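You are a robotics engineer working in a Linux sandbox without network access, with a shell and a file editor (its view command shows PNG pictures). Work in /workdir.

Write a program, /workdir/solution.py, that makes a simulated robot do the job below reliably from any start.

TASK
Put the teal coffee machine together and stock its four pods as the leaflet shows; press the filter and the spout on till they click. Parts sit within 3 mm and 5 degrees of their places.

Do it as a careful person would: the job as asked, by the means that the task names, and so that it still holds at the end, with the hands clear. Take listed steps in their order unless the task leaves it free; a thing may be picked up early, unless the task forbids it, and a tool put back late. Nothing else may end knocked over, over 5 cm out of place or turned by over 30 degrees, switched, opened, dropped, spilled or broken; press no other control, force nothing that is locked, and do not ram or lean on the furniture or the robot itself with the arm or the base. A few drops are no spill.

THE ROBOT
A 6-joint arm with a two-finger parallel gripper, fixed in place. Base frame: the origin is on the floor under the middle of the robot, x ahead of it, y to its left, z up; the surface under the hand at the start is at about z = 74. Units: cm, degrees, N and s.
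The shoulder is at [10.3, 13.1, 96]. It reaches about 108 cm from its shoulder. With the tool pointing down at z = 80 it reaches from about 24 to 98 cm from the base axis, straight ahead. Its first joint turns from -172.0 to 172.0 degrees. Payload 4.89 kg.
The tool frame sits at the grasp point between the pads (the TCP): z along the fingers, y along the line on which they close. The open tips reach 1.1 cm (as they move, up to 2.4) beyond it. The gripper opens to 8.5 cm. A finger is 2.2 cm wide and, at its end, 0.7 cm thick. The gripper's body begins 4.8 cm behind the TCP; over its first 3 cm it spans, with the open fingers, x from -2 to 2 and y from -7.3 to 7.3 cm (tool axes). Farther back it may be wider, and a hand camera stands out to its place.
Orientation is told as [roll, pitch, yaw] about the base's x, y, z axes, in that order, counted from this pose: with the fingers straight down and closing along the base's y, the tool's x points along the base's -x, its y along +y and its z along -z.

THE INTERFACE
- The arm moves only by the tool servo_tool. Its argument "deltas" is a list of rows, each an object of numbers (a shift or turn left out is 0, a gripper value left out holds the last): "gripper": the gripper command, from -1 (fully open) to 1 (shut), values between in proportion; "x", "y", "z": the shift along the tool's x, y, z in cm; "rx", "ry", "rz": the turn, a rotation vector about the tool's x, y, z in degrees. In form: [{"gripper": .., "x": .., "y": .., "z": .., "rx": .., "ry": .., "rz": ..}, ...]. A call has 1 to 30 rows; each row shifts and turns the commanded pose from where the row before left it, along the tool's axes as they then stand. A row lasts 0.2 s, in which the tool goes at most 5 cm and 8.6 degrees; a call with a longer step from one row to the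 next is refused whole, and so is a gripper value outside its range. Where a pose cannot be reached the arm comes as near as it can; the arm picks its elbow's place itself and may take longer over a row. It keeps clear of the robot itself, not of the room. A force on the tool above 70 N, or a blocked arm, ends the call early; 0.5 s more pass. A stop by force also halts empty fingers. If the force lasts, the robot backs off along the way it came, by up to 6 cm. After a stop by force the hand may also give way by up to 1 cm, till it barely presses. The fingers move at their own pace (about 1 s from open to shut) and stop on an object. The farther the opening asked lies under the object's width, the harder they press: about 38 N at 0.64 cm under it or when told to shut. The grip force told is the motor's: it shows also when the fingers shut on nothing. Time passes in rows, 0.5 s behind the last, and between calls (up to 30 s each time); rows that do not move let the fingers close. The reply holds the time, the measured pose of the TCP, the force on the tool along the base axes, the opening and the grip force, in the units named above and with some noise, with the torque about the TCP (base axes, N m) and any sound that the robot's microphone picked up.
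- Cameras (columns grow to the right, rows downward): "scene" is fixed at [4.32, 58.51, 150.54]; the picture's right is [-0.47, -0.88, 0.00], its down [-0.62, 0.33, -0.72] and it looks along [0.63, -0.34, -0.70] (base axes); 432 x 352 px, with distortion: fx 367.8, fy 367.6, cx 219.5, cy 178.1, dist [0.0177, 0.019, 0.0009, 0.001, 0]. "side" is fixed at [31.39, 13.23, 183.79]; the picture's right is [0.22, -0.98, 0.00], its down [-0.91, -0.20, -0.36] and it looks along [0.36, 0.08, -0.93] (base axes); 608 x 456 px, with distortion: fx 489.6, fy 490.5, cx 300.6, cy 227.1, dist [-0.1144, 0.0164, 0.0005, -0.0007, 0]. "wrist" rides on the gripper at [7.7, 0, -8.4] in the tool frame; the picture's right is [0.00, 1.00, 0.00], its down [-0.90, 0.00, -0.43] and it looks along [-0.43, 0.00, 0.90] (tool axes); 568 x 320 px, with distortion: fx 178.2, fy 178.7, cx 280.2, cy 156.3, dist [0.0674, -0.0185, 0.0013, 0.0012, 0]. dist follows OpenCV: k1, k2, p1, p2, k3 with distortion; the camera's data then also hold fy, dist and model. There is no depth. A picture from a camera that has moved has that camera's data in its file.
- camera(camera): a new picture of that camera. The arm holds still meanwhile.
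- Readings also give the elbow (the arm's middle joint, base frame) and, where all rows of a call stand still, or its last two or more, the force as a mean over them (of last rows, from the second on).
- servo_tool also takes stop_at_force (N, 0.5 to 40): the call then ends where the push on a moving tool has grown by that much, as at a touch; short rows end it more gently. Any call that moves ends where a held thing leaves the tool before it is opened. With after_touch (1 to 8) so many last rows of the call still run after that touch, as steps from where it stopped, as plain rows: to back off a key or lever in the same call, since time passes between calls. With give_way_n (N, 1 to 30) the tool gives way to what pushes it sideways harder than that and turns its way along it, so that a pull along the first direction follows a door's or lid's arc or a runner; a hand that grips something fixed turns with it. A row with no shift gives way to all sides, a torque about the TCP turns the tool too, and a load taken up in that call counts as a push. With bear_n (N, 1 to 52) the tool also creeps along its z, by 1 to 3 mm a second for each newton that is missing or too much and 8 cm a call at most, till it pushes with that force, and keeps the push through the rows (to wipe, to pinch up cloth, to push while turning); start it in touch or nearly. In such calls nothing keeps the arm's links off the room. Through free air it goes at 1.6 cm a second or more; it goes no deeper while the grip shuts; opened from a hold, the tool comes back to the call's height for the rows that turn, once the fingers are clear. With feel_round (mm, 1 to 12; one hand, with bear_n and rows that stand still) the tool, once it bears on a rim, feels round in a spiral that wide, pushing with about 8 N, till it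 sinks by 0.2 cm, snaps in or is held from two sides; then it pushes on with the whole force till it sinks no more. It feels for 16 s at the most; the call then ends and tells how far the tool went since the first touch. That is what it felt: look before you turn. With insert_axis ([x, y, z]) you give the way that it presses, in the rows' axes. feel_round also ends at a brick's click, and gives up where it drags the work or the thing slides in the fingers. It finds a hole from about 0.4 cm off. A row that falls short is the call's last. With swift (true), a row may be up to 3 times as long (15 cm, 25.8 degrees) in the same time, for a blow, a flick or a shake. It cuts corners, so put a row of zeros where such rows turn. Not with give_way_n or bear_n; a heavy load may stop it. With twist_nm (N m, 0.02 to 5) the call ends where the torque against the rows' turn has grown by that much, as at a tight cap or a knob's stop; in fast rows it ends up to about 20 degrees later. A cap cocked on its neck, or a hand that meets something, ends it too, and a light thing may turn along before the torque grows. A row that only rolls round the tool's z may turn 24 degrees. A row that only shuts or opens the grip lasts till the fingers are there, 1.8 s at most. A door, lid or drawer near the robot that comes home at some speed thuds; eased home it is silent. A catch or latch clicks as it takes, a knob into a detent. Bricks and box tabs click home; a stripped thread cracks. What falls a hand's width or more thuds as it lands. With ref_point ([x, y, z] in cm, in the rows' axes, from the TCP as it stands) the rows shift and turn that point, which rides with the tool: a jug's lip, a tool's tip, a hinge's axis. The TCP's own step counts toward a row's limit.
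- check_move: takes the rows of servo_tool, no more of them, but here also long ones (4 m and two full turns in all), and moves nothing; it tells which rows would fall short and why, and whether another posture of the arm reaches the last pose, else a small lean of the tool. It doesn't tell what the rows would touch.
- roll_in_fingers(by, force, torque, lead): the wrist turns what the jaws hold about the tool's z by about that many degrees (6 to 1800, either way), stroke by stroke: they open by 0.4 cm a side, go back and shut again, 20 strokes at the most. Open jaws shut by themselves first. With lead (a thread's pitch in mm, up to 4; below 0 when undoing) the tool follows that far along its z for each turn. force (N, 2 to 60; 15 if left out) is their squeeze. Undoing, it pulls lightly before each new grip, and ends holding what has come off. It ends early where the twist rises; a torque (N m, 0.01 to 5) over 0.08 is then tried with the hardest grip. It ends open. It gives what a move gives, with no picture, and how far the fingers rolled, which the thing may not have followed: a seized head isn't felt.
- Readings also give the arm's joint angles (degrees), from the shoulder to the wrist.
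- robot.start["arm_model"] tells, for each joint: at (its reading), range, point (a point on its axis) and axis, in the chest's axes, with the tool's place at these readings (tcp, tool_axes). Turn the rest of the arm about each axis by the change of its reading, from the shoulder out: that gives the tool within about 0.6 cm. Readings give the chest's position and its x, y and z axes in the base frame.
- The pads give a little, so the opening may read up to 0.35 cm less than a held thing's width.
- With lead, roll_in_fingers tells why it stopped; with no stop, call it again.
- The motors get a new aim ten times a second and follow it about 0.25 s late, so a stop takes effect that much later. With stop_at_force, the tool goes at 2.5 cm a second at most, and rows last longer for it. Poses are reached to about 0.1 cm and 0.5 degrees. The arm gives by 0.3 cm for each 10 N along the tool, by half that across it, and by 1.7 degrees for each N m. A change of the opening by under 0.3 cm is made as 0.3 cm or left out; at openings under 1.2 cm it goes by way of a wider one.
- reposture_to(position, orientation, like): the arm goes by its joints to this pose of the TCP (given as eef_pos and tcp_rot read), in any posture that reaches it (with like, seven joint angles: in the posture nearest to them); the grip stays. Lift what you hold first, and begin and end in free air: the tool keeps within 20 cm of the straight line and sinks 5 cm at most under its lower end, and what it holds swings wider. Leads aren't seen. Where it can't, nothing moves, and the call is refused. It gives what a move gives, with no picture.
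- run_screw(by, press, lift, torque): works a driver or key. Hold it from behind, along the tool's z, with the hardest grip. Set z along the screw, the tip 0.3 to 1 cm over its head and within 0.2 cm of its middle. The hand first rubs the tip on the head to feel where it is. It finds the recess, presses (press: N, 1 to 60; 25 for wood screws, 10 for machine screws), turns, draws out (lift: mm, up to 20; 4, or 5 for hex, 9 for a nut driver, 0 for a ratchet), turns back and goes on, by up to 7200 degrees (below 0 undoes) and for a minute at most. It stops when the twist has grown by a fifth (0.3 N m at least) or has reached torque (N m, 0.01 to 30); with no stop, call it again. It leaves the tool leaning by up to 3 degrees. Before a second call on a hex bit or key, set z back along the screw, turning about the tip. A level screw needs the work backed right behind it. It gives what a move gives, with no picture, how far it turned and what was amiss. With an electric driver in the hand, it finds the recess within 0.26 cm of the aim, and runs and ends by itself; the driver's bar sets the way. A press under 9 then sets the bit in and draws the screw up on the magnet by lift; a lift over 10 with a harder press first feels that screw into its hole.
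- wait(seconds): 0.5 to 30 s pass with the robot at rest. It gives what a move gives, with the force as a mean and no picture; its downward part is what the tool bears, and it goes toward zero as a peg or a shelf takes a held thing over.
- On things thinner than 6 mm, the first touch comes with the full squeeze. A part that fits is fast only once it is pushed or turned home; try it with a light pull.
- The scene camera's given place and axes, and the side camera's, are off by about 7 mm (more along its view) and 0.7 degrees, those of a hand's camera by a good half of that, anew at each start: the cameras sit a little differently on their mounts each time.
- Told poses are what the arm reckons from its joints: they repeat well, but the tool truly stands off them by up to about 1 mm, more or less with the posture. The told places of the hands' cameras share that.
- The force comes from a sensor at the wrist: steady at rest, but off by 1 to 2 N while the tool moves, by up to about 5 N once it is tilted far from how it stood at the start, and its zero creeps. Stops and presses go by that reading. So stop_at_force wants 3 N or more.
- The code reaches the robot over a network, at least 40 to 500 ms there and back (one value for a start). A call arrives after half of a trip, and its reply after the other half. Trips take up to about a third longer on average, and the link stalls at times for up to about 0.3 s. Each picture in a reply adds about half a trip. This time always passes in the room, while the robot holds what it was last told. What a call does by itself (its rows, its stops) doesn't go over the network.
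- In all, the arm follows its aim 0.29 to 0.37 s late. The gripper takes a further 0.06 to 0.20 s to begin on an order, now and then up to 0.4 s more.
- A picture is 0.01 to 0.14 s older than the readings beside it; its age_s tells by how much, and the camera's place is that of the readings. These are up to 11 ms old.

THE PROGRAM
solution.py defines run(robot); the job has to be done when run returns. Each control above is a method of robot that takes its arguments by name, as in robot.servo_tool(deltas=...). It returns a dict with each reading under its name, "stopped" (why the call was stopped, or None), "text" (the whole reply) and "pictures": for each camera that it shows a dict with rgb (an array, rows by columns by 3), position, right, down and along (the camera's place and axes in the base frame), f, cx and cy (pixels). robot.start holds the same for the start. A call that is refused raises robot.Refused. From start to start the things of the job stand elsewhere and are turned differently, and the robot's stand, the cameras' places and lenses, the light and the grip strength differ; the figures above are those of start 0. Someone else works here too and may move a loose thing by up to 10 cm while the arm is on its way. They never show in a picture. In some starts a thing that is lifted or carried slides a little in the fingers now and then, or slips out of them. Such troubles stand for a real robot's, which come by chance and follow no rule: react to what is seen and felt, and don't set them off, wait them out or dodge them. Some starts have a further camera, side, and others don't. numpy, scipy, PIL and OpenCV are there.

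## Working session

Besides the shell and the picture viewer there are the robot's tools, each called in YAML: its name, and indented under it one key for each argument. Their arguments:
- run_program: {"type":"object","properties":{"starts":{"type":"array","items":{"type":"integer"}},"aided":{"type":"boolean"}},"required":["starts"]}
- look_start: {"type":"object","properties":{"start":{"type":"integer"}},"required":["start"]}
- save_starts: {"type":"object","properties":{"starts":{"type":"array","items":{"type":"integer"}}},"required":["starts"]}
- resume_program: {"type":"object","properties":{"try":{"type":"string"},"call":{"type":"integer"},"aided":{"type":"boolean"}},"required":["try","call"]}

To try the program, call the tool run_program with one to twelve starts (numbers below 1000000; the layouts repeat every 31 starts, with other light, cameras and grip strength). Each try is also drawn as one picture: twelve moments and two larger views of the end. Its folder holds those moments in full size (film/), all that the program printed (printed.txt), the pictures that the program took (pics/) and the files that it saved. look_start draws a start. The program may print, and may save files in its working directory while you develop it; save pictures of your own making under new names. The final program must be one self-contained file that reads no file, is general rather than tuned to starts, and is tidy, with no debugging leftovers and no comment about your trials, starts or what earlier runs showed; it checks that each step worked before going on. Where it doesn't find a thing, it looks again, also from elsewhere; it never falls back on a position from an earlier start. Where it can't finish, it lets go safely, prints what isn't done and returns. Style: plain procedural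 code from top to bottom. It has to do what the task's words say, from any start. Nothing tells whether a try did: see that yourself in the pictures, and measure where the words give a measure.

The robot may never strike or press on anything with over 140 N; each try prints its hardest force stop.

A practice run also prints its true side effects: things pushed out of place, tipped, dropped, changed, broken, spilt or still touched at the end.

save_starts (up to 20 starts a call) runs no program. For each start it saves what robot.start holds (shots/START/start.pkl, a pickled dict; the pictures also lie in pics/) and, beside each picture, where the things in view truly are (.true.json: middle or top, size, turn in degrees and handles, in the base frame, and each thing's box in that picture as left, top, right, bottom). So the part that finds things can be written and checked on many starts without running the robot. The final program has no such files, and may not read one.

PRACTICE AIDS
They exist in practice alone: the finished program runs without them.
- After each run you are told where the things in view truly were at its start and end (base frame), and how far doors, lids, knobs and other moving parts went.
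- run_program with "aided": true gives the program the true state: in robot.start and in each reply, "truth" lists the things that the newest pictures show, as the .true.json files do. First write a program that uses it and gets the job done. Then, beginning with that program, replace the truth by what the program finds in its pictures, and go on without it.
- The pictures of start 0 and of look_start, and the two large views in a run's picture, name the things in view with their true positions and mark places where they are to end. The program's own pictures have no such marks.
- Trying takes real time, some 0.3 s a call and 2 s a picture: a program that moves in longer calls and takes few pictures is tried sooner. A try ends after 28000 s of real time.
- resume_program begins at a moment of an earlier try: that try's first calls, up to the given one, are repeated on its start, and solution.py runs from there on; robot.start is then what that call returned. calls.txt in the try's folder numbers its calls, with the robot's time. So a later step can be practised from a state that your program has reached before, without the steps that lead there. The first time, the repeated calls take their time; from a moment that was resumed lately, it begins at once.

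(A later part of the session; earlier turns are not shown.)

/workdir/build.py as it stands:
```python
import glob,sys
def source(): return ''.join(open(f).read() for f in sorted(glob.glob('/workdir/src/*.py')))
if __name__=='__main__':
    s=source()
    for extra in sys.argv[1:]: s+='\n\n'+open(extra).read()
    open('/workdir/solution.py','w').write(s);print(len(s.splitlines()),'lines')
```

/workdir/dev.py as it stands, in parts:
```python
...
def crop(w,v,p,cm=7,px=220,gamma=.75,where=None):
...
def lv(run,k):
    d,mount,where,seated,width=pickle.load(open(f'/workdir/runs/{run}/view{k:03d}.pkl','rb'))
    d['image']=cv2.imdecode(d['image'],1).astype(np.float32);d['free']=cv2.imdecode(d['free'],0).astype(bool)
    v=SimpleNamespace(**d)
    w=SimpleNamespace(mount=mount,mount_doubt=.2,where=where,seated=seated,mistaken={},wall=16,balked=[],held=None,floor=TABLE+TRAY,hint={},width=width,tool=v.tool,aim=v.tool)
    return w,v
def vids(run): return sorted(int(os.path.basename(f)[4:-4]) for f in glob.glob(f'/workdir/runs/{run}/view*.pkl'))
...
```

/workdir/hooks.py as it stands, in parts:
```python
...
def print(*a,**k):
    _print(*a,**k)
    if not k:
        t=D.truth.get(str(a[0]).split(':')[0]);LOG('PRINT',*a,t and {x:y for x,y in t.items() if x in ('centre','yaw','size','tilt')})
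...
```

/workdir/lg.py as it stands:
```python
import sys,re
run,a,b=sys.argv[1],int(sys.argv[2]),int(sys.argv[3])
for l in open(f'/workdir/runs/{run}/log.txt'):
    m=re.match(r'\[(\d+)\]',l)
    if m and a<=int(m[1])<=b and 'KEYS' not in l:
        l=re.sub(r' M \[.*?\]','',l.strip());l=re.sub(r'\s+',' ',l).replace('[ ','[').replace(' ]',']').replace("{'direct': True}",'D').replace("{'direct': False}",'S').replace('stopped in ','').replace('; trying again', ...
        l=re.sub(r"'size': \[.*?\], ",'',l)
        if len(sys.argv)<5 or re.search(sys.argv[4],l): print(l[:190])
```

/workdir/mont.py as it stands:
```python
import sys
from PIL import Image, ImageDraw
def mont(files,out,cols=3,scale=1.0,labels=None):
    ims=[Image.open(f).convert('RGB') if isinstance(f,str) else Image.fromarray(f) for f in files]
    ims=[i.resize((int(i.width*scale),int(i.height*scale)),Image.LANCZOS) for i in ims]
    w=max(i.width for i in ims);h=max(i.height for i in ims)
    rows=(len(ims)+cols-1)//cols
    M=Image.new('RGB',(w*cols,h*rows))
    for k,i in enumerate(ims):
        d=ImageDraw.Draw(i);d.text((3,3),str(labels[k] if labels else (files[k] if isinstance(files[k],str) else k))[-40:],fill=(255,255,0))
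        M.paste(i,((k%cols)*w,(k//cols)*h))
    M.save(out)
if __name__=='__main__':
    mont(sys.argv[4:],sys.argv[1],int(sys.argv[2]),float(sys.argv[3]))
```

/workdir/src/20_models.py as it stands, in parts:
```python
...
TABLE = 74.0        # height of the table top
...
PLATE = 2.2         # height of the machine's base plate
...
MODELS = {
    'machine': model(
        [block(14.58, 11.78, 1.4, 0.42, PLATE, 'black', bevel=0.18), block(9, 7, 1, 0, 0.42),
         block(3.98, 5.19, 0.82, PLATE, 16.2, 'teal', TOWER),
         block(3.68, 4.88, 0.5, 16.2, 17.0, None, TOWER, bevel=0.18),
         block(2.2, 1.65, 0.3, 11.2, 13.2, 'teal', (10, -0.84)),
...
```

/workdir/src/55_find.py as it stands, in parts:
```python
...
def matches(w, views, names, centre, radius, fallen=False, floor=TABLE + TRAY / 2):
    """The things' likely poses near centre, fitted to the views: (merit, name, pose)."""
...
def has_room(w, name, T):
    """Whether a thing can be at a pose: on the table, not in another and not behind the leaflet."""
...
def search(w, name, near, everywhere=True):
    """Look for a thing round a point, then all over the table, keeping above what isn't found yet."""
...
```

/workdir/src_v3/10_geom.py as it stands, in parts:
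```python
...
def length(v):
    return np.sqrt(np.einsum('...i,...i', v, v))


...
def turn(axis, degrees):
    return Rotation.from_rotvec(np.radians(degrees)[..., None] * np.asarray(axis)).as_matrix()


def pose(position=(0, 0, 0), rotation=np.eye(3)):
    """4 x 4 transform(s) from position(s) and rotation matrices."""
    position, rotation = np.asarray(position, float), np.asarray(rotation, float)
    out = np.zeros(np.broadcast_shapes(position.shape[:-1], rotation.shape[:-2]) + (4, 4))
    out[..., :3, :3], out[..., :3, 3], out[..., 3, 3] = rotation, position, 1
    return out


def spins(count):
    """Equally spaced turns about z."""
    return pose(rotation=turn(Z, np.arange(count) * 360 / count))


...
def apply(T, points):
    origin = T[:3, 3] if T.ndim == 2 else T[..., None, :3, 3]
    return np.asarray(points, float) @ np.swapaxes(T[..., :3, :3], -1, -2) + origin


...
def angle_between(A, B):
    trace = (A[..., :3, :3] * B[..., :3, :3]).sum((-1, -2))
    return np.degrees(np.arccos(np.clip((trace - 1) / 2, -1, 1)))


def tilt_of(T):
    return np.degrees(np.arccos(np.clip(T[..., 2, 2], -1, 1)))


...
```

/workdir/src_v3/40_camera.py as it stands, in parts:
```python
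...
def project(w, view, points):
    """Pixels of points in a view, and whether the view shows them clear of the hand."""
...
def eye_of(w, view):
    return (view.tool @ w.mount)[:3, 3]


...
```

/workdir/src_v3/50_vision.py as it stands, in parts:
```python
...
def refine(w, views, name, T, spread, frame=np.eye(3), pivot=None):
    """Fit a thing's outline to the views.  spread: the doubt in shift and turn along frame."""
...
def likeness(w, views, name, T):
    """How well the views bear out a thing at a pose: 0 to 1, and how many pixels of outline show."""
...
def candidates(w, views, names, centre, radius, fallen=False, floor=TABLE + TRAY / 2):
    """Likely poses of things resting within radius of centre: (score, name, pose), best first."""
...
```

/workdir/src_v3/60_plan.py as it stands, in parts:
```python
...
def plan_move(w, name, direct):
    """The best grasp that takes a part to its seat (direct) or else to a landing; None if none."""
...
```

View /workdir/v/a.png

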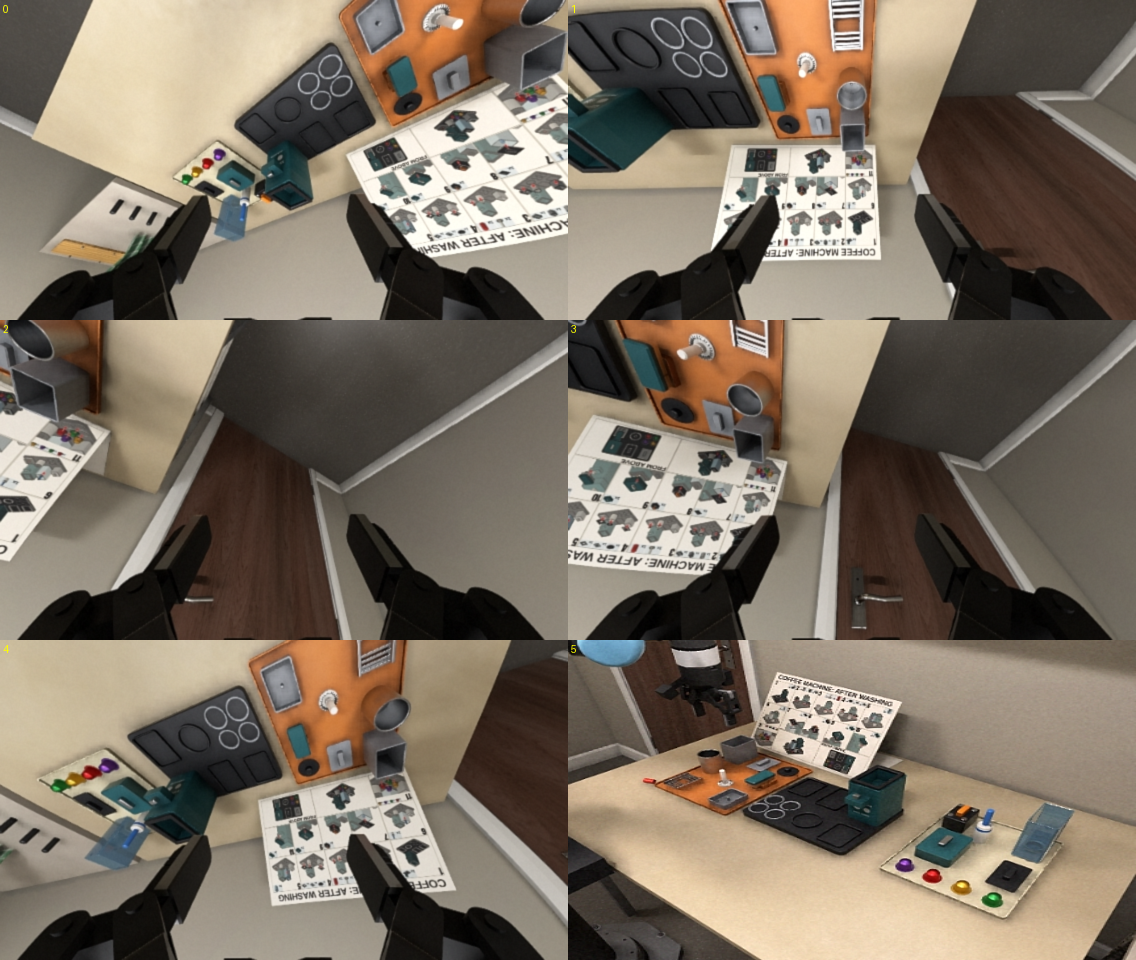

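```bash
cd /workdir && export OMP_NUM_THREADS=1; cat > e51.py <<'E'
exec(open('/workdir/dev.py').read())
run='019_start372'
ids=[i for i in vids(run) if 324<i<345];print(ids)
w,_=lv(run,ids[1]);V=[lv(run,i)[1] for i in ids]
c=np.array([71.4,19.8,85.8])
mont([crop(w,v,c,14,280) for v in V[:8]],'v/a.png',4,labels=[str(i) for i in ids])
w.where.pop('hood',None)
for floor in np.arange(2.4,19,2):
    t=time.process_time()
    f=matches(w,V[1:3],['hood'],np.array([67.68,18.32,74]),18,True,TABLE+floor)
    f=sorted(f,key=lambda i:-i[0])
    print('floor',floor,round(time.process_time()-t,1),[(round(m,2),apply(T,MODELS['hood'].centre).round(1).tolist(),int(tilt_of(T)),has_room(w,'hood',T)) for m,_,T in f[:3]])
E
python3 e51.py
```

```text
[327, 329, 331, 333, 335, 337, 339, 341, 343]
floor 2.4 0.6 [(np.float64(0.13), [61.0, 21.0, 78.9], 3, False), (np.float64(0.08), [74.2, 22.6, 78.9], 157, False), (np.float64(0.08), [70.2, 21.5, 81.5], 90, True)]
floor 4.4 0.6 [(np.float64(0.11), [64.0, 17.8, 83.5], 89, False), (np.float64(0.08), [61.1, 21.6, 81.0], 2, False), (np.float64(0.06), [73.5, 23.2, 81.2], 1, False)]
floor 6.4 0.6 [(np.float64(0.16), [64.6, 17.7, 85.4], 87, False), (np.float64(0.07), [64.0, 18.3, 83.2], 9, False), (np.float64(0.07), [68.8, 20.8, 85.4], 89, False)]
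floor 8.400000000000002 0.5 [(np.float64(0.1), [63.7, 17.6, 87.9], 92, False), (np.float64(0.09), [60.0, 19.8, 85.0], 177, False), (np.float64(0.06), [72.3, 21.6, 84.9], 1, False)]
floor 10.400000000000002 0.5 [(np.float64(0.17), [60.5, 20.4, 87.5], 179, False), (np.float64(0.08), [60.0, 19.8, 86.9], 3, False), (np.float64(0.08), [72.8, 22.1, 87.2], 158, True)]
floor 12.400000000000002 0.5 [(np.float64(0.19), [60.2, 20.9, 88.9], 3, False), (np.float64(0.13), [60.4, 20.6, 88.0], 174, False), (np.float64(0.1), [62.8, 17.8, 89.1], 5, False)]
floor 14.400000000000004 0.4 [(np.float64(0.08), [67.8, 28.0, 91.0], 4, True), (np.float64(0.07), [65.5, 15.9, 90.9], 6, False), (np.float64(0.06), [60.4, 20.8, 90.7], 5, False)]
floor 16.400000000000002 0.4 [(np.float64(0.1), [66.7, 15.4, 92.7], 1, True), (np.float64(0.05), [65.6, 17.8, 93.1], 2, False), (np.float64(0.05), [61.9, 20.7, 92.7], 1, False)]
floor 18.400000000000002 0.4 [(np.float64(0.05), [64.0, 19.6, 94.8], 2, False), (np.float64(0.04), [68.2, 15.6, 95.0], 2, True), (np.float64(0.04), [66.2, 15.5, 95.2], 2, True)]
```

View /workdir/v/a.png

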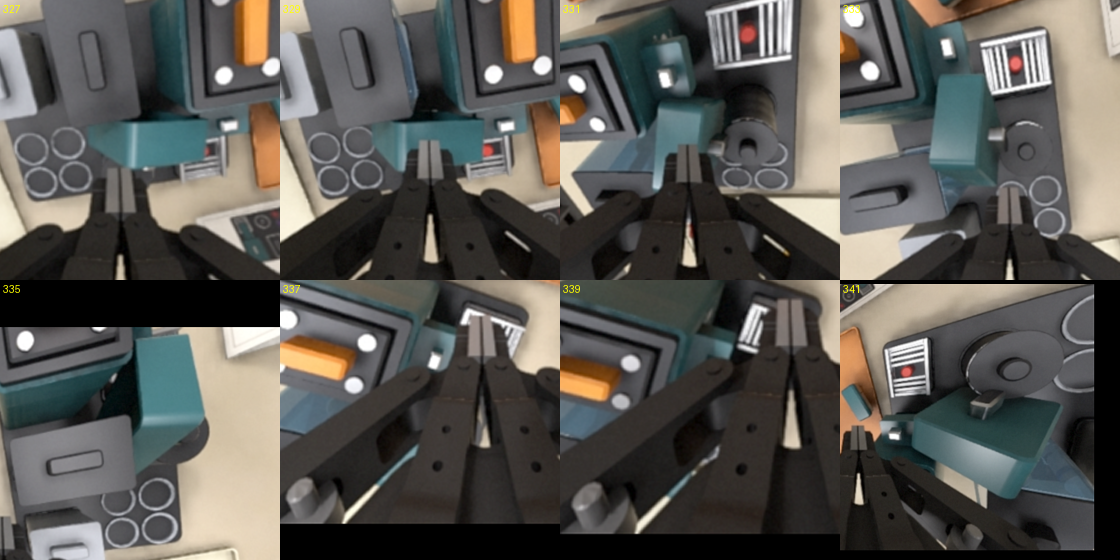

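```bash
cd /workdir && export OMP_NUM_THREADS=1; cat > e52.py <<'E'
import glob,re
n=0
for f in sorted(glob.glob('runs/01*/log.txt')):
    L=open(f).read().splitlines()
    for i,l in enumerate(L):
        if 'PRINT' in l and 'slipped' in l:
            at=re.search(r' at (\[.*?\])',L[i-1]);n+=1
            res=[x for x in L[i:i+12] if 'search ->' in x or 'confirm' in x][:1]
            print(f.split('/')[1],l.split(']')[0][1:],l.split('PRINT')[1].split(':')[0],at and at.group(1),re.sub(r"'size.*?\], ",'',l.split('again')[1]),res and res[0].split(']',1)[1][:75])
print(n,len(glob.glob('runs/01[3-9]*/log.txt')))
E
python3 e52.py
```

```text
012_start311 156  cup grid None  {'centre': [46.1, 36.6, 75.2], 'yaw': -136.0, 'tilt': 0}    search -> cup grid True [85.76 20.9  76.7 ] tilt 91.0 [  0.45 951.51]
012_start313 183  round lid [-16.13  15.42   6.34]  {'centre': [54.3, 41.7, 75.5], 'yaw': 17.0, 'tilt': 164}    search -> round lid True [53.31 41.63 76.46] tilt 145.0 [  0.52 380.44]
012_start319 324  hood [ 8.06 -5.1   6.64]  {'centre': [97.9, -24.5, 81.2], 'yaw': 168.0, 'tilt': 176}    search -> hood True [102.69 -44.95  78.84] tilt 157.0 [  0.66 468.52]
012_start321 583  red pod [33.55 -1.65 17.08]  None    search -> red pod True [ 46.93 -60.39  74.28] tilt 0.0 [  0.72 393.19]
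014_start313 65  jug [-7.13  3.93  3.21]  {'centre': [57.9, 33.3, 80.5], 'yaw': -134.0, 'tilt': 0}    search -> jug True [58.81 33.58 76.36] tilt 7.0 [  0.57 950.87]
014_start313 110  pod box [-22.73   6.23   3.8 ]  {'centre': [44.2, 68.0, 77.6], 'yaw': -45.0, 'tilt': 84}    search -> pod box True [47.03 71.08 77.19] tilt 91.0 [  0.48 875.94]
014_start317 66  jug [-39.05   7.19   1.09]  {'centre': [58.6, 0.9, 78.1], 'yaw': -87.0, 'tilt': 0}    search -> jug True [58.72  0.92 74.33] tilt 1.0 [   0.69 1054.18]
015_start313 41  drip tray [-29.61   0.99   3.67]  {'centre': [44.1, 40.6, 75.5], 'yaw': -45.0, 'tilt': 0}    search -> drip tray True [44.17 40.56 74.01] tilt 1.0 [   0.64 1373.9 ]
015_start319 342  cup grid [-51.76   0.72  -0.58]  {'centre': [39.6, 34.9, 75.2], 'yaw': -44.0, 'tilt': 0}    search -> cup grid True [39.58 34.9  74.44] tilt 2.0 [   0.66 2240.3 ]
015_start322 288  brew unit [15.14  5.78 -6.35]  {'centre': [96.3, 9.0, 77.7], 'yaw': -157.0, 'tilt': 0}    search -> brew unit True [96.33  9.02 74.36] tilt 1.0 [   0.66 1264.02]
015_start323 392  filter [30.61 10.18  0.8 ]  None    search -> filter True [ 69.49 -69.97  74.42] tilt 0.0 [  0.64 750.29]
015_start323 568  filter [ 31.92 -31.29   0.36]  None    search -> filter True [ 28.13 -67.6   74.01] tilt 0.0 [  0.62 754.78]
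016_start336 195  box lid [-23.47   7.96  -6.29]  {'centre': [48.3, 56.8, 75.5], 'yaw': -45.0, 'tilt': 0}    search -> box lid True [48.36 56.83 74.43] tilt 3.0 [  0.69 760.7 ]
016_start336 286  tank lid [32.66 -6.91 -7.77]  {'centre': [90.7, 1.1, 75.5], 'yaw': -17.0, 'tilt': 0}    search -> tank lid True [90.69  1.1  74.37] tilt 1.0 [  0.74 744.6 ]
016_start336 354  hood [12.14 -7.75 -2.37]  {'centre': [82.1, 6.0, 76.9], 'yaw': -45.0, 'tilt': 0}    search -> hood True [82.07  6.01 74.39] tilt 1.0 [  0.76 858.92]
016_start336 432  red pod [33.62 -5.09  1.16]  None    search -> red pod True [77.61 -2.94 74.42] tilt 2.0 [  0.78 531.81]
016_start337 340  spout [-17.85 -19.39  -8.15]  None    search -> spout True [ 59.04 -11.76  76.02] tilt 2.0 [  0.64 672.26]
017_start347 291  brew unit [  4.32 -13.69   3.41]  {'centre': [92.5, -39.2, 79.6], 'yaw': 7.0, 'tilt': 29}    search -> brew unit True [ 94.12 -40.99  73.92] tilt 1.0 [  0.8  826.08]
017_start351 213  box lid [-10.13   4.06  -1.84]  {'centre': [57.2, 49.9, 76.4], 'yaw': -50.0, 'tilt': 14}    search -> box lid True [56.96 49.72 75.27] tilt 15.0 [  0.7  760.98]
017_start352 298  tank lid [36.44 -3.99 -9.64]  {'centre': [59.3, -68.5, 75.5], 'yaw': -68.0, 'tilt': 0}    search -> tank lid True [ 59.38 -68.52  74.31] tilt 2.0 [  0.75 749.34]
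017_start355 304  pod box [-19.51   0.85   3.64]  {'centre': [49.4, 64.5, 77.5], 'yaw': -42.0, 'tilt': 85}    search -> pod box True [52.44 61.79 77.07] tilt 83.0 [   0.53 1077.54]
017_start355 1081  purple pod [33.12 -3.7   1.38]  {'centre': [88.5, 2.6, 75.8], 'yaw': -38.0, 'tilt': 0}    search -> purple pod True [88.62  2.41 74.41] tilt 1.0 [  0.71 535.1 ]
017_start355 1125  gold pod [32.4  -4.76  7.84]  {'centre': [83.1, 8.1, 75.8], 'yaw': -34.0, 'tilt': 0}    search -> gold pod True [83.18  7.94 74.37] tilt 2.0 [  0.67 535.9 ]
017_start371 266  tank lid [20.8  -0.5   3.39]  {'centre': [79.4, 14.1, 75.3], 'yaw': 119.0, 'tilt': 169}    search -> tank lid True [79.83 13.74 76.37] tilt 162.0 [  0.49 989.48]
019_start372 324  hood [-6.4  -3.58  5.27]  {'centre': [71.5, 19.9, 85.8], 'yaw': -62.0, 'tilt': 85}    search -> hood False [0. 0. 0.] tilt 0.0 None
019_start374 270  tank lid [ 40.49 -14.11 -12.37]  {'centre': [105.4, -4.8, 75.5], 'yaw': -31.0, 'tilt': 0}    search -> tank lid True [105.27  -4.86  74.33] tilt 1.0 [  0.77 749.98]
019_start374 336  hood [ 12.99 -12.62  -3.95]  {'centre': [92.7, 2.4, 76.9], 'yaw': -34.0, 'tilt': 0}    search -> hood True [92.67  2.35 74.4 ] tilt 1.0 [  0.78 852.64]
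019_start376 433  gold pod [34.38  3.97 12.12]  {'centre': [89.2, 3.5, 75.8], 'yaw': -13.0, 'tilt': 0}    search -> gold pod True [89.2   3.5  74.41] tilt 1.0 [  0.77 533.94]
019_start381 291  brew unit [16.67  0.05 -4.57]  {'centre': [100.1, 2.7, 77.7], 'yaw': -86.0, 'tilt': 0}    search -> brew unit True [100.12   2.71  74.46] tilt 0.0 [   0.76 1266.0
29 53
```

```bash
cd /workdir && export OMP_NUM_THREADS=1; cat > e53.py <<'E'
exec(open('/workdir/dev.py').read())
run='019_start372'
ids=[i for i in vids(run) if 324<i<480]
w,_=lv(run,ids[1]);w.where.pop('hood',None)
V={i:lv(run,i)[1] for i in ids}
c=np.array([71.4,19.8,85.8])
for i,v in V.items():
    e=eye_of(w,v)-c;d=length(e)
    pts=c+np.random.default_rng(0).uniform(-3,3,(200,3))
    sh=project(w,v,pts)[1].mean()
    if d<36 and sh>.6: print(i,round(d),'el',round(np.degrees(np.arcsin(e[2]/d))),'az',round(np.degrees(np.arctan2(e[1],e[0]))),round(sh,2))
vs=[V[i] for i in (327,331,333,335,341)]
th=MODELS['hood'];best=[]
t=time.process_time()
for R in Rotation.random(1500,random_state=1).as_matrix():
    if abs(R[2,2])>.3: continue
    T=pose(c,R)@pose(-th.centre)
    T=refine(w,vs,'hood',T,[.3,.3,.3,8,8,8]);best.append((likeness(w,vs,'hood',T)[0],T))
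best.sort(key=lambda b:-b[0]);print(time.process_time()-t,len(best),[round(b[0],2) for b in best[:10]])
T=best[0][1];print(T,apply(T,th.centre));pickle.dump(T,open('hood372.pkl','wb'))
mont([crop(w,v,c,11,280,where={'hood':T}) for v in vs],'v/a.png',5)
w.where['hood']=T;w.floor=74.4
print(has_room(w,'hood',T))
for d in (True,False):
    p=plan_move(w,'hood',direct=d);print(p and (p.cost,p.group.width,180-tilt_of(p.pick)))
E
python3 e53.py
```

```text
327 27 el 73 az -130 0.93
331 23 el 52 az 105 0.68
333 22 el 81 az 56 1.0
335 25 el 60 az -127 1.0
341 19 el 64 az 54 1.0
343 35 el 30 az 93 1.0
347 27 el 54 az -37 1.0
351 33 el 42 az -79 1.0
400 26 el 79 az -2 1.0
402 22 el 86 az -176 1.0
406 22 el 88 az 141 1.0
408 25 el 60 az -134 0.8
412 31 el 45 az 171 1.0
414 27 el 54 az -42 0.66
416 28 el 52 az 46 0.74
418 20 el 74 az -11 1.0
420 18 el 56 az 120 1.0
422 23 el 42 az -84 1.0
424 34 el 40 az -86 1.0
430 32 el 42 az -3 1.0
474 26 el 79 az -2 1.0
476 22 el 86 az -176 1.0
65.333736461 464 [np.float64(0.56), np.float64(0.56), np.float64(0.56), np.float64(0.56), np.float64(0.56), np.float64(0.48), np.float64(0.48), np.float64(0.37), np.float64(0.27), np.float64(0.25)]
[[-0.42 -0.26  0.87 69.23]
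 [ 0.81  0.32  0.49 18.55]
 [-0.4   0.91  0.08 85.59]
 [ 0.    0.    0.    1.  ]] [71.44 19.79 85.79]
True
(np.float64(6.298732482600524), np.float64(1.38), np.float64(39.447401874124154))
(np.float64(5.905652749851195), np.float64(1.38), np.float64(39.447401874124154))
```

View /workdir/v/a.png

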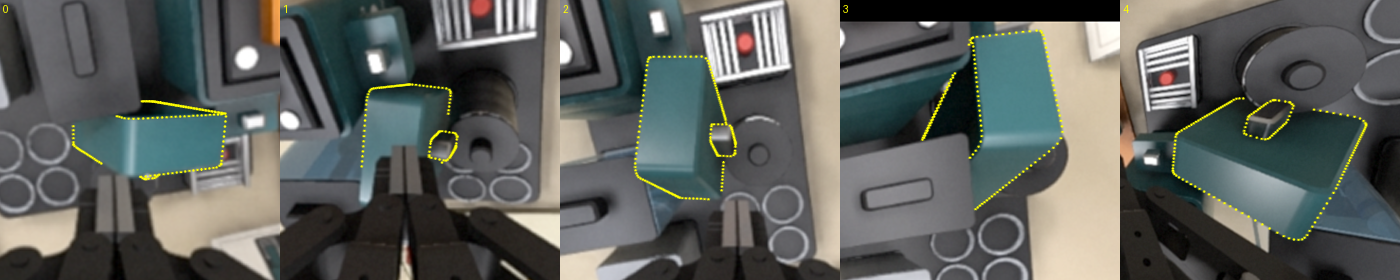

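```bash
cd /workdir && export OMP_NUM_THREADS=1; cp -r src src_v4; cat > e54.py <<'E'
exec(open('/workdir/dev.py').read())
run='019_start372'
w,_=lv(run,329);w.where.pop('hood',None)
TT=pickle.load(open('hood372.pkl','rb'));th=MODELS['hood'];c=apply(TT,th.centre)
def leaning(name,step=20):
    thing=MODELS[name];out=[]
    for tilt in np.arange(0,181,step):
        n=max(1,round(360*np.sin(np.radians(tilt))/step/thing.turns))
        for az in np.arange(n)*360/thing.turns/n:
            R=turn(X,tilt)@turn(Z,az)
            out+=[pose(h*Z-R@thing.centre,R) for h in np.arange(1.2,19,1.2)]
    return out
P=leaning('hood');print(len(P))
resting_poses=lambda n:P
def off(T): return length(apply(T,th.centre)-c).round(1),int(angle_between(T@spins(2),TT).min())
for ids in [(402,335,341,347,412),(333,327,341),(402,)]:
    vs=[lv(run,i)[1] for i in ids]
    t=time.process_time()
    f=candidates(w,vs,['hood'],np.array([68,18.3,74]),9,True,TABLE+PLATE)
    f=sorted([(s/(1 if T[2,2]>.9 else .55),n,T) for s,n,T in f],key=lambda i:-i[0])
    print(ids,round(time.process_time()-t),[(round(float(s),2),*off(T)) for s,_,T in f[:8]])
    print(' near',[(k,round(float(s),2),*off(T)) for k,(s,_,T) in enumerate(f) if off(T)[0]<1.5 and off(T)[1]<25][:4])
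E
python3 e54.py | sed 's/np.float64//g'
```

```text
810
(402, 335, 341, 347, 412) 18 [(0.34, (10.1), 89), (0.33, (10.8), 100), (0.33, (10.6), 89), (0.33, (11.7), 105), (0.33, (8.4), 95), (0.33, (11.2), 83), (0.32, (8.7), 101), (0.32, (0.2), 7)]
 near [(7, 0.32, (0.2), 7), (234, 0.23, (0.9), 24), (887, 0.17, (1.2), 17)]
(333, 327, 341) 16 [(0.37, (0.2), 7), (0.3, (1.2), 174), (0.28, (11.0), 94), (0.28, (3.0), 164), (0.26, (10.4), 94), (0.26, (1.3), 7), (0.25, (9.3), 83), (0.25, (8.9), 80)]
 near [(0, 0.37, (0.2), 7), (5, 0.26, (1.3), 7), (18, 0.24, (0.9), 24), (27, 0.23, (1.2), 7)]
(402,) 15 [(0.51, (4.0), 24), (0.48, (5.1), 24), (0.46, (5.3), 43), (0.46, (4.8), 164), (0.46, (4.1), 28), (0.45, (4.3), 43), (0.45, (5.2), 28), (0.44, (2.7), 24)]
 near [(17, 0.41, (1.2), 7), (63, 0.36, (0.2), 7), (172, 0.31, (0.3), 24), (282, 0.28, (1.0), 21)]
```

```bash
cd /workdir && export OMP_NUM_THREADS=1; cat > e55.py <<'E'
exec(open('/workdir/dev.py').read())
for d in sorted(glob.glob('runs/01[679]_*')):
    run=d.split('/')[1];ids=vids(run)
    V=[]
    for i in ids[:8]:
        w,v=lv(run,i)
        if len(w.where)==2: break
        V.append(v)
    w,_=lv(run,ids[0]);w.where={}
    out=[]
    for n in ('machine','leaflet'):
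        f=sorted(matches(w,V,[n],(55,0),70,floor=TABLE),key=lambda i:-i[0])
        far=[m for m,_,T in f if length(T[:3,3]-f[0][2][:3,3])>5 or angle_between(T,f[0][2])>10]
        out+=[n[0],round(f[0][0],2),round(likeness(w,V,n,f[0][2])[0],2),round(max(far+[0]),2)]
    print(run,len(V),*out)
E
python3 e55.py
```

```text
016_start328 3 m 0.43 0.72 0.1 l 0.36 0.76 0.15
016_start329 3 m 0.42 0.71 0.05 l 0.22 0.61 0.1Traceback (most recent call last):
  File "/workdir/e55.py", line 9, in <module>
    w,_=lv(run,ids[0]);w.where={}
               ~~~^^^
IndexError: list index out of range
```

```bash
cd /workdir && export OMP_NUM_THREADS=1; sed -i "s/    V=\[\]/    V=[]\n    if not ids: continue/" e55.py; python3 e55.py
```

```text
016_start328 3 m 0.43 0.72 0.1 l 0.36 0.76 0.15
016_start329 3 m 0.42 0.71 0.05 l 0.22 0.61 0.1
016_start331 3 m 0.29 0.55 0.06 l 0.26 0.63 0.13
016_start332 3 m 0.32 0.59 0.05 l 0.34 0.73 0.14
016_start333 3 m 0.34 0.6 0 l 0.28 0.61 0.15
016_start334 3 m 0.31 0.58 0.06 l 0.33 0.78 0.07
016_start335 3 m 0.35 0.6 0.04 l 0.33 0.75 0.13
016_start336 3 m 0.39 0.69 0.06 l 0.39 0.84 0.13
016_start337 3 m 0.31 0.54 0.05 l 0.34 0.7 0.14
016_start338 3 m 0.37 0.6 0.06 l 0.26 0.57 0.07
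016_start339 3 m 0.34 0.6 0.05 l 0.39 0.8 0.15
017_start330 3 m 0.34 0.59 0.05 l 0.39 0.84 0.17
017_start338 3 m 0.38 0.62 0.06 l 0.27 0.59 0.07
017_start341 3 m 0.27 0.54 0 l 0.28 0.64 0.13
017_start347 3 m 0.37 0.63 0.06 l 0.25 0.57 0.12
017_start348 3 m 0.35 0.61 0.09 l 0.29 0.64 0.1
017_start350 3 m 0.27 0.49 0 l 0.29 0.65 0.15
017_start351 3 m 0.36 0.67 0.05 l 0.38 0.84 0.19
017_start352 3 m 0.4 0.68 0.05 l 0.42 0.78 0.15
017_start354 3 m 0.35 0.57 0.07 l 0.25 0.56 0.11
017_start355 3 m 0.28 0.51 0.06 l 0.31 0.73 0.16
017_start358 3 m 0.35 0.59 0.05 l 0.25 0.58 0.1
017_start371 3 m 0.34 0.66 0.08 l 0.38 0.82 0.15
019_start347 3 m 0.35 0.61 0.06 l 0.25 0.56 0.13
019_start372 3 m 0.22 0.41 0.07 l 0.36 0.74 0.17
019_start373 3 m 0.43 0.7 0.06 l 0.24 0.63 0.1
019_start374 3 m 0.27 0.49 0.05 l 0.37 0.8 0.19
019_start375 3 m 0.39 0.67 0.09 l 0.35 0.83 0.11
019_start376 3 m 0.38 0.65 0.05 l 0.31 0.68 0.05
019_start377 3 m 0.33 0.64 0.04 l 0.39 0.83 0.19
019_start378 3 m 0.33 0.58 0.04 l 0.23 0.58 0.13
019_start379 5 m 0.31 0.53 0.06 l 0.19 0.44 0.1
019_start380 3 m 0.33 0.56 0.05 l 0.26 0.62 0.12
019_start381 3 m 0.41 0.69 0.06 l 0.38 0.8 0.14
019_start382 3 m 0.37 0.67 0.06 l 0.38 0.84 0.18
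```

```bash
cd /workdir && python3 summ.py 019 12 | cut -c1-200; python3 lg.py 019_start382 195 275 | cut -c1-230
```

```text
## 019_start347  real 1438 cpu 104
[88]pod box: slid [ 0.   0.7 -0.5]   0.77 469.02] w 5.59 err [-0.04 -0.07 -0.07] yaw -0.1
[91]pod box: 5 bear_n=10 feel_ro=4 F [1.1, 0.6, 0.2] at [-0.   -0.08  0.08] | the tool went since the first touch: [-0.28, 
[137]whisk: 24 stop_at=12 F [0.5, -0.1, 1.4] at [ 0.08 -0.02 -0.04] | stopped in row 21: FORCE
[181]round lid: 13 stop_at=12 F [0.4, 0.3, 0.9] at [-0.05  0.02  0.14] | stopped in row 8: FORCE
[182]round lid: 5 bear_n=10 feel_ro=4 F [0.3, 1.4, 7.6] at [-0.03 -0.03  0.02] | the tool went since the first touch: [0.01, -
[223]tank: slid [0.  0.2 3. ]   0.62 505.8 ] w 5.81 err [-0.03 -0.14 -0.03] yaw -0.2
[227]tank: 5 bear_n=10 feel_ro=4 F [3.9, -2.7, 6.2] at [ 0.01 -0.01 -0.06] | the tool went since the first touch: [-0.07,
[300]brew unit: 13 stop_at=12 F [0.5, -0.5, 0.4] at [-0.01  0.05  0.08] | stopped in row 9: FORCE
[323]hood: slid [-0.   0.3  1.7]   0.74 366.87] w 1.41 err [ 0.01 -0.04 -0.06] yaw 0.2
[324]hood: 13 stop_at=12 F [0.2, 0.2, 1.1] at [-0.01  0.17  0.  ] | stopped in row 10: FORCE
## 019_start372  real 3108 cpu 372
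[93]pod box: 16 stop_at=12 F [0.2, 0.3, 1.0] at [ 0.02 -0.02 -0.03] | stopped in row 12: FORCE
[112]search -> float True [31.21 46.54 74.01] tilt 1.0 [  0.81 210.99]
[166]cup grid: slid [ 0.4  0.2 -1.1]    0.69 1336.2 ] w 5.8 err [-0.04  0.03 -0.06] yaw -0.3
[236]tank: 18 stop_at=12 F [3.3, 1.7, 0.9] at [-0.15  0.04  0.18] | stopped in row 12: FORCE
[237]tank: 5 bear_n=10 feel_ro=4 F [10.8, 4.5, 5.2] at [-0.16  0.38  0.25] | the tool went since the first touch: [-0.52,
[397]search -> hood False [0. 0. 0.] tilt 0.0 None
[471]search -> hood False [0. 0. 0.] tilt 0.0 None
[545]search -> hood False [0. 0. 0.] tilt 0.0 None
[612]search -> hood False [0. 0. 0.] tilt 0.0 None
[692]search -> hood False [0. 0. 0.] tilt 0.0 None
[759]search -> hood False [0. 0. 0.] tilt 0.0 None
[826]search -> hood False [0. 0. 0.] tilt 0.0 None
## 019_start373  real 1308 cpu 94
[89]pod box: slid [-0.   0.4 -0. ]   0.76 495.63] w 5.6 err [-0.04  0.03 -0.08] yaw -0.4
[93]pod box: 5 bear_n=10 feel_ro=4 F [-7.2, 0.4, 6.3] at [ 0.06 -0.22 -0.18] | the tool went since the first touch: [0.0, -
[140]whisk: 13 stop_at=12 F [0.2, -0.3, 0.8] at [-0.   -0.1   0.18] | stopped in row 8: FORCE
[141]whisk: 5 bear_n=10 feel_ro=4 F [0.4, 0.4, 7.1] at [-0.   -0.14 -0.07] | the tool went since the first touch: [0.01, -
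[231]tank: 17 stop_at=12 F [-0.1, 0.4, -2.3] at [-0.02 -0.04  0.41] | stopped in row 8: FORCE
[232]tank: 5 bear_n=10 feel_ro=4 F [1.7, 2.2, 8.6] at [-0.1  -0.29  0.06] | the tool went since the first touch: [0.11, -
[401]green pod: slid [ 0.1  0.2 -2.6]   0.53 139.1 ] w 2.68 err [ 0.13 -0.09 -0.22]
[405]green pod: 5 bear_n=10 feel_ro=4 F [-1.4, 1.0, 2.1] at [ 0.06 -0.24 -0.13] | the tool went since the first touch: [0.17, 
## 019_start374  real 1443 cpu 96
[68]jug: slid [ 0.1  0.4 -1.2]   0.51 371.92] w 5.68 err [-0.04 -0.12 -0.18]
[72]jug: 16 stop_at=12 F [0.3, -0.5, 0.7] at [-0.12  0.14 -0.  ] | stopped in row 13: FORCE
[73]jug: 5 bear_n=10 feel_ro=4 F [-4.9, -6.9, 9.0] at [-0.34  0.46  0.03] | the tool went since the first touch: [0.27,
[141]whisk: 23 stop_at=12 F [0.0, 0.3, 0.9] at [ 0.    0.02 -0.07] | stopped in row 20: FORCE
[247]filter: slid [ 0.2  0.3 -0.6]   0.83 339.59] w 1.36 
[283]search -> tank lid True [105.27  -4.86  74.33] tilt 1.0 [  0.77 749.98]
[350]search -> hood True [92.67  2.35 74.4 ] tilt 1.0 [  0.78 852.64]
[394]spout: 5 bear_n=10 feel_ro=4 F [-1.4, 0.3, 1.3] at [-0.    0.01  0.18] | the tool went since the first touch: [-0.06,
[442]green pod: 15 stop_at=12 F [-0.3, -0.1, 2.4] at [ 0.05  0.08 -0.03] | stopped in row 10: FORCE
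[464]purple pod: 13 stop_at=12 F [0.2, 0.2, 1.2] at [0.03 0.06 0.17] | stopped in row 8: FORCE
[465]purple pod: 5 bear_n=10 feel_ro=4 F [-1.2, 0.5, 0.9] at [0.05 0.15 0.19] | the tool went since the first touch: [0.16, 0.0
[490]gold pod: 14 stop_at=12 F [0.5, 0.1, 1.4] at [-0.07 -0.04  0.2 ] | stopped in row 8: FORCE
## 019_start375  real 1270 cpu 90
[134]whisk: 25 stop_at=12 F [0.0, 0.3, 0.7] at [0.09 0.05 0.06] | stopped in row 20: FORCE
[221]tank: 15 stop_at=12 F [0.0, 1.0, -0.4] at [ 0.04  0.05 -0.11] | stopped in row 12: FORCE
## 019_start376  real 1341 cpu 102
[154]cup grid: slid [-0.4  0.1 -0.9]    0.66 1305.15] w 5.79 err [ 0.05  0.13 -0.07] yaw 0.4
[224]tank: 15 stop_at=12 F [-2.9, -1.8, 4.0] at [-0.01  0.15  0.07] | stopped in row 10: FORCE
[311]hood: slid [ 0.   0.3 -1.3]   0.75 374.92] w 1.41 err [0.02 0.04 0.04] yaw 0.7
[345]spout: 5 bear_n=10 feel_ro=4 F [-1.1, 0.5, 2.2] at [0.01 0.02 0.08] | the tool went since the first touch: [-0.06, -0
[389]green pod: slid [ 0.1  0.2 -3. ]   0.45 115.83] w 2.6 err [-0.07 -0.09 -0.13]
[393]green pod: 14 stop_at=12 F [0.8, 0.2, 2.2] at [ 0.02  0.04 -0.07] | stopped in row 10: FORCE
[394]green pod: 5 bear_n=10 feel_ro=4 F [3.8, 1.7, 7.1] at [-0.06 -0.1  -0.04] | the tool went since the first touch: [-0.24, 
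[446]search -> gold pod True [89.2   3.5  74.41] tilt 1.0 [  0.77 533.94]
[462]gold pod: 15 stop_at=12 F [-0.3, -0.4, 1.6] at [-0.03  0.09  0.03] | stopped in row 11: FORCE
## 019_start377  real 1214 cpu 88
[48]drip tray: 16 stop_at=12 F [-0.2, -0.2, -0.1] at [ 0.07 -0.   -0.04] | stopped in row 12: FORCE
[272]tank lid: 14 stop_at=12 F [0.2, -0.2, 0.8] at [-0.01 -0.02 -0.13] | stopped in row 13: FORCE
[320]hood: 19 stop_at=12 F [-0.6, 0.1, 0.3] at [ 0.04  0.05 -0.06] | stopped in row 16: FORCE
## 019_start378  real 1566 cpu 103
[71]jug: 15 stop_at=12 F [0.2, 0.2, 0.6] at [ 0.08 -0.04 -0.06] | stopped in row 12: FORCE
[89]pod box: slid [-0.   1.8 -0.5]   0.72 485.91] w 5.59 err [-0.05  0.02  0.11] yaw 0.4
[92]pod box: 5 bear_n=10 feel_ro=4 F [1.8, -0.1, 6.2] at [ 0.06 -0.13 -0.02] | the tool went since the first touch: [-0.1, 
[203]box lid: 5 bear_n=10 feel_ro=4 F [-0.7, 0.8, 6.1] at [-0.07 -0.1  -0.21] | the tool went since the first touch: [-0.06,
[275]tank lid: slid [-0.1  0.6 -3.5]   0.48 244.04] w 1.4 err [ 0.01 -0.08 -0.03] yaw -0.3
[279]tank lid: 5 bear_n=10 feel_ro=4 F [-0.5, 1.0, 7.6] at [ 0.09 -0.07 -0.31] | the tool went since the first touch: [0.06, 
[379]spout: slid [ 0.1  0.8 -8.5]   0.77 196.47] w 3.59 
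[386]spout: 5 bear_n=10 feel_ro=4 F [2.6, 1.2, 1.9] at [ 0.05 -0.08 -0.35] | the tool went since the first touch: [-0.04, 
[397]spout: 20 stop_at=28 F [0.5, -1.9, 1.9] at [ 0.02 -0.02  0.77] | stopped in row 15: FORCE
[398]spout: 5 bear_n=10 feel_ro=4 F [0.3, 0.8, 1.8] at [ 0.02 -0.12 -0.12] | the tool went since the first touch: [-0.03, 
[404]spout: slid [ 0.1 -0.4  3.2]   0.64 196.03] w 3.59 
## 019_start379  real 30 cpu 4

## 019_start380  real 1251 cpu 92
[203]box lid: 13 stop_at=12 F [0.6, 0.0, 1.1] at [ 0.09 -0.05 -0.1 ] | stopped in row 10: FORCE
[299]brew unit: 5 bear_n=10 feel_ro=4 F [-5.4, 4.3, 5.5] at [ 0.05 -0.09  0.1 ] | the tool went since the first touch: [-0.06,
[318]hood: slid [ 0.   0.4 -1.3]   0.69 387.14] w 1.4 err [-0.02  0.06 -0.02] yaw 0.1
[445]gold pod: 5 bear_n=10 feel_ro=4 F [1.4, 0.5, -0.8] at [-0.07  0.08  0.04] | the tool went since the first touch: [-0.24,
## 019_start381  real 1332 cpu 99
[71]jug: 16 stop_at=12 F [-0.4, -0.9, 1.1] at [-0.    0.12 -0.07] | stopped in row 12: FORCE
[223]tank: slid [0.2 0.3 3.6]   0.73 510.05] w 5.81 err [0.01 0.09 0.04] yaw -0.3
[227]tank: 5 bear_n=10 feel_ro=4 F [-9.0, -4.5, 10.1] at [ 0.06 -0.16  0.  ] | the tool went since the first touch: [-0.0
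[304]search -> brew unit True [100.12   2.71  74.46] tilt 0.0 [   0.76 1266.06]
[416]green pod: slid [ 0.2  0.2 -8.4]   0.54 163.99] w 2.57 err [ 0.19 -0.2  -0.23]
[419]green pod: 5 bear_n=10 feel_ro=4 F [1.6, -0.7, 1.1] at [ 0.03 -0.12 -0.16] | the tool went since the first touch: [-0.19,
## 019_start382  real 1502 cpu 122
[44]drip tray: slid [-0.   0.7  6. ]   0.67 598.05] w 5.81 err [-0.06 -0.05  0.03] yaw -0.6
[47]drip tray: 5 bear_n=10 feel_ro=4 F [7.8, 5.2, 4.9] at [-0.1  -0.26 -0.1 ] | the tool went since the first touch: [-0.29, 
[197]box lid: 5 bear_n=10 feel_ro=4 F [2.7, 1.8, 5.1] at [ 0.11 -0.05 -0.17] | the tool went since the first touch: [-0.04, 
[249]tank: hold err   0.35 466.82] w 5.81 err [-0.02 -0.63  0.15] yaw -0.2
[252]tank: hold err   0.34 462.34] w 5.81 err [-0.06 -0.65  0.08] yaw -1.0
[253]tank: 23 stop_at=12 F [1.1, 1.4, 2.3] at [-0.04  0.06  0.93] | stopped in row 11: FORCE
[254]tank: 5 bear_n=10 feel_ro=4 F [0.3, 0.1, 0.7] at [ 0.26 -0.89 -0.06] | the tool went since the first touch: [-0.29, 
[196] 3 stop_at=5 F [0.5, 1.1, 1.5] w 1.4 at [0.1 -0.04 -0.1] | row 3: FORCE
[197] 5 bear_n=10 feel_ro=4 F [2.7, 1.8, 5.1] w 1.4 at [0.11 -0.05 -0.17] | the tool went since the first touch: [-0.04, -0.05, -0.09]
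[198] let go at [0.1 -0.05 -0.17] tilt 0.4 F [2.6, 1.6, 4.3]
[203] machine True [0. -0.02 0.05 -0.03 0.09 -0.06] [0.65 1778.54] err [-0.05 0.06 0.05] yaw 0.2
[203] sits True seen [0.07 -0.12 0. -0.45 1.01 -0.78] TRUE off seat [0.11 -0.09 -0.14]
[203] ===== tank clock 527.3 real 574
[205] confirm True [0.57 479.08] moved [-0.03 0.04 0.08] z 74.47 err [-0.01 0.1 0.07] yaw -0.4
[205] plan D cost 3.1 width 5.8 skew 0 tcp [0. -0.45 13.78] pick tilt 30 put tilt 30 cpu 2.3
[208] confirm True [0.62 682.69] moved [-0.04 -0.05 0.06] z 74.53 err [-0.01 0.02 0.13] yaw 0.0
[213] picked w 5.81 held-plan [-0. 0.04 0. -0.02 -0.29 0.17] err [0.03 -0. 0.2] yaw 0.1
[213] PRINT tank: there is no way to the place of the tank {'centre': [104.3, 7.4, 84.3], 'yaw': -45.0, 'tilt': 0}
[217] machine True [-0.02 0.01 0.03 -0.06 0.1 0.09] [0.54 2063.32] err [-0.04 0.08 0.09] yaw 0.3
[224] hold [-0.13 -0.01 0.19 0.02 2.19 -0.05] [0.65 503.23] w 5.81 err [-0.01 0.08 0.15] yaw 0.1
[225] 25 stop_at=4 F [3.5, 0.1, 2.0] w 5.81 at [-41.49 -0.95 -1.27] | row 11: FORCE
[225] let go at [-41.49 -0.95 -1.27] tilt 1.5 F [3.5, 0.1, 2.0]
[227] ===== tank clock 590.5 real 645
[229] confirm True [0.51 534.27] moved [0.28 -0.53 0.05] z 75.28 err [-0.26 -0.02 0.38] yaw 0.3
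[229] plan D cost 1.0 width 5.8 skew 0 tcp [0. -0. 13.38] pick tilt 0 put tilt 0 cpu 0.2
[232] confirm False [0.28 674.2] moved [0. 0. 0.] z 75.28 err [-0.26 -0.02 0.38] yaw 0.3
[232] PRINT tank: the tank is no longer where it was {'centre': [40.4, 59.4, 81.9], 'yaw': 59.0, 'tilt': 6}
[235] machine True [0.03 -0.01 -0.11 -0.05 -0.07 -0.03] [0.64 2191.64] err [-0.03 0.06 -0.03] yaw 0.2
[235] ===== tank clock 609.2 real 659
[237] confirm True [0.35 536.02] moved [-0.09 -0.05 -0.12] z 75.16 err [-0.35 -0.05 0.26] yaw 0.4
[237] plan D cost 1.7 width 5.8 skew 0 tcp [0. 2.4 13.38] pick tilt 0 put tilt 0 cpu 0.2
[240] confirm True [0.48 651.67] moved [0.03 0.05 -0.04] z 75.12 err [-0.32 -0.02 0.22] yaw 0.0
[245] picked w 5.81 held-plan [0.01 -0.28 0.09 -0.01 0. 0.62] err [-0.48 -0.27 0.15] yaw -0.7
[249] hold [0.07 0.01 -0.02 -0.08 1.38 0.06] [0.35 466.82] w 5.81 err [-0.02 -0.63 0.15] yaw -0.2
[249] machine True [0.05 0.02 0.09 0.05 -0.11 0.02] [0.59 2505.73] err [-0. 0.05 0.06] yaw 0.3
[251] 16 stop_at=5 F [1.1, 1.3, 0.4] w 5.81 at [0.07 -0.02 1.13] | row 6: FORCE
[252] hold [0.02 0. 0.01 -0.06 -0.03 0.05] [0.34 462.34] w 5.81 err [-0.06 -0.65 0.08] yaw -1.0
[253] 23 stop_at=12 F [1.1, 1.4, 2.3] w 5.81 at [-0.04 0.06 0.93] | row 11: FORCE
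[254] 5 bear_n=10 feel_ro=4 F [0.3, 0.1, 0.7] w 5.81 at [0.26 -0.89 -0.06] | the tool went since the first touch: [-0.29, -0.21, -0.86] row 5: it sank and bears again, or is held from two si
[254] let go at [0.26 -0.89 -0.06] tilt 1.8 F [0.3, 0.1, 0.7]
[259] machine True [-0.03 0.02 -0.01 -0. 0.02 0.05] [0.55 2009.33] err [-0.01 -0.02 0.05] yaw 0.3
[259] sits True seen [-0.06 -0.07 0.02 -0.59 0.61 -0.03] TRUE off seat [0.03 0.03 -0.05]
[259] ===== filter clock 673.8 real 737
[261] confirm True [0.71 234.77] moved [0.06 -0.08 -0.06] z 74.02
[261] plan D cost 5.1 width 1.4 skew 0 tcp [0. -0.27 13.64] pick tilt 22 put tilt 22 cpu 1.0
[264] confirm True [0.72 327.71] moved [-0.03 0.08 -0.01] z 74.01
[269] picked w 1.4 held-plan [-0. 0.03 -0.03 0.1 0.2 0.02]
[273] hold [0.01 0. -0.01 0.02 0.05 -0.01] [0.78 358.75] w 1.4
[273] machine True [-0.02 -0.03 0. -0.01 0.03 0.06] [0.47 1392.29] err [-0.04 -0.03 0.05] yaw 0.4
```

```bash
cd /workdir && export OMP_NUM_THREADS=1; grep -n "===== spout" runs/019_start382/log.txt; python3 lg.py 019_start382 350 450 | cut -c1-200; cat > e56.py <<'E'
exec(open('/workdir/dev.py').read())
run='019_start382'
ids=[i for i in vids(run) if 217<i<238];print(ids)
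mont([crop(*lv(run,i),np.array([40.4,59.4,76]),18,330) for i in ids[:8]],'v/a.png',4,labels=[str(i) for i in ids])
E
python3 e56.py
```

```text
168:[352] ===== spout clock 906.2 real 974
176:[373] ===== spout clock 968.7 real 1037
183:[392] ===== spout clock 1023.7 real 1089
193:[420] ===== spout clock 1095.7 real 1156
[352] machine True [-0.05 -0.03 -0.04 0.02 0.04 -0.01] [0.46 438.57] err [-0.06 -0. 0.] yaw 0.3
[352] sits True seen [-0.02 -0.04 -0.03 -0.21 -0.33 0.48] TRUE off seat [0.1 0.07 -0.04]
[352] ===== spout clock 906.2 real 974
[354] confirm True [0.44 263.9] moved [0.02 -0. -0.1] z 75.71
[363] study [0.45 1291.24] dark 0.06 up [0.97 -0. 0.25 75.79] turned 1.0
[363] plan D None
[363] plan S cost 9.0 width 7.6 skew 0 tcp [0.91 0. 2.4] pick tilt 38 put tilt False cpu 0.4
[370] confirm False [0.21 251.42] moved [0. 0. 0.] z 75.79
[370] PRINT spout: the spout is no longer where it was None
[373] machine True [0.05 0. 0.02 -0.03 0.03 -0.1] [0.61 1614.44] err [-0.02 -0.04 0.03] yaw 0.2
[373] ===== spout clock 968.7 real 1037
[375] confirm True [0.46 264.53] moved [0.02 -0. -0.08] z 75.71
[384] study [0.44 1309.25] dark 0.08 up [0.97 -0. 0.25 75.78] turned 1.0
[384] plan D None
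[384] plan S cost 11.0 width 7.6 skew 0 tcp [0.91 0. 2.4] pick tilt 38 put tilt False cpu 0.4
[389] PRINT spout: there is no way to the spout None
[392] machine True [-0.07 0. 0.01 -0.02 0.04 0.09] [0.66 1250.37] err [-0.06 0.02 0.04] yaw 0.2
[392] ===== spout clock 1023.7 real 1089
[394] confirm True [0.7 274.46] moved [-0. -0.04 -0.05] z 75.73
[403] study [0.45 1305.85] dark 0.09 up [0.97 0. 0.25 75.77] turned 1.0
[403] plan D None
[403] plan S cost 11.2 width 7.6 skew 0 tcp [-0.01 0. 3.49] pick tilt 8 put tilt False cpu 0.4
[410] confirm True [0.54 325.02] moved [0. -0. -0.01] z 75.77
[415] picked w 7.6 held-plan [-0. 0.03 -0.07 0.13 0.28 -0.13]
[417] hold [-0.01 0.01 -0. -0.08 -0. 0.04] [0.63 278.6] w 7.6
[418] 27 stop_at=4 F [4.9, 0.1, 3.8] w 7.6 at [-43.87 -1.78 -11.79] | row 18: FORCE
[418] let go at [-43.87 -1.78 -11.79] tilt 23.5 F [4.9, 0.1, 3.8]
[420] ===== spout clock 1095.7 real 1156
[422] confirm True [0.45 257.29] moved [0.37 -0.2 -0.22] z 75.31
[431] study [0.67 1169.07] dark 0.12 up [-0.01 -0.19 0.98 75.1] turned 21.0
[431] plan D cost 1.9 width 3.6 skew 0 tcp [0. 2.05 3.82] pick tilt 4 put tilt 15 cpu 0.2
[434] confirm True [0.69 274.87] moved [-0.01 -0. -0.] z 75.1
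[439] picked w 3.59 held-plan [-0.04 0.02 0.05 -0.01 -0.18 -0.53]
[442] hold [0.01 0.01 -0.02 0.01 -0.03 0.02] [0.7 236.27] w 3.59
[442] machine True [0.02 0.02 -0.03 0.07 -0.06 -0.05] [0.66 1916.24] err [-0.05 0.02 0.01] yaw 0.2
[445] 12 stop_at=5 F [-2.0, 0.9, -0.4] w 3.59 at [0.02 0.04 0.46] | row 4: FORCE
[446] hold [0. 0. -0.01 0.01 -0. -0.03] [0.6 232.33] w 3.59
[447] 16 stop_at=28 F [-6.2, 0.7, 21.0] w 3.59 at [0.06 0.01 0.03] | heard: snap
[449] let go at [0.04 0.01 0.03] tilt 0.3 F [1.5, -0.8, 6.1]
[220, 222, 224, 229, 232, 235, 237]
```

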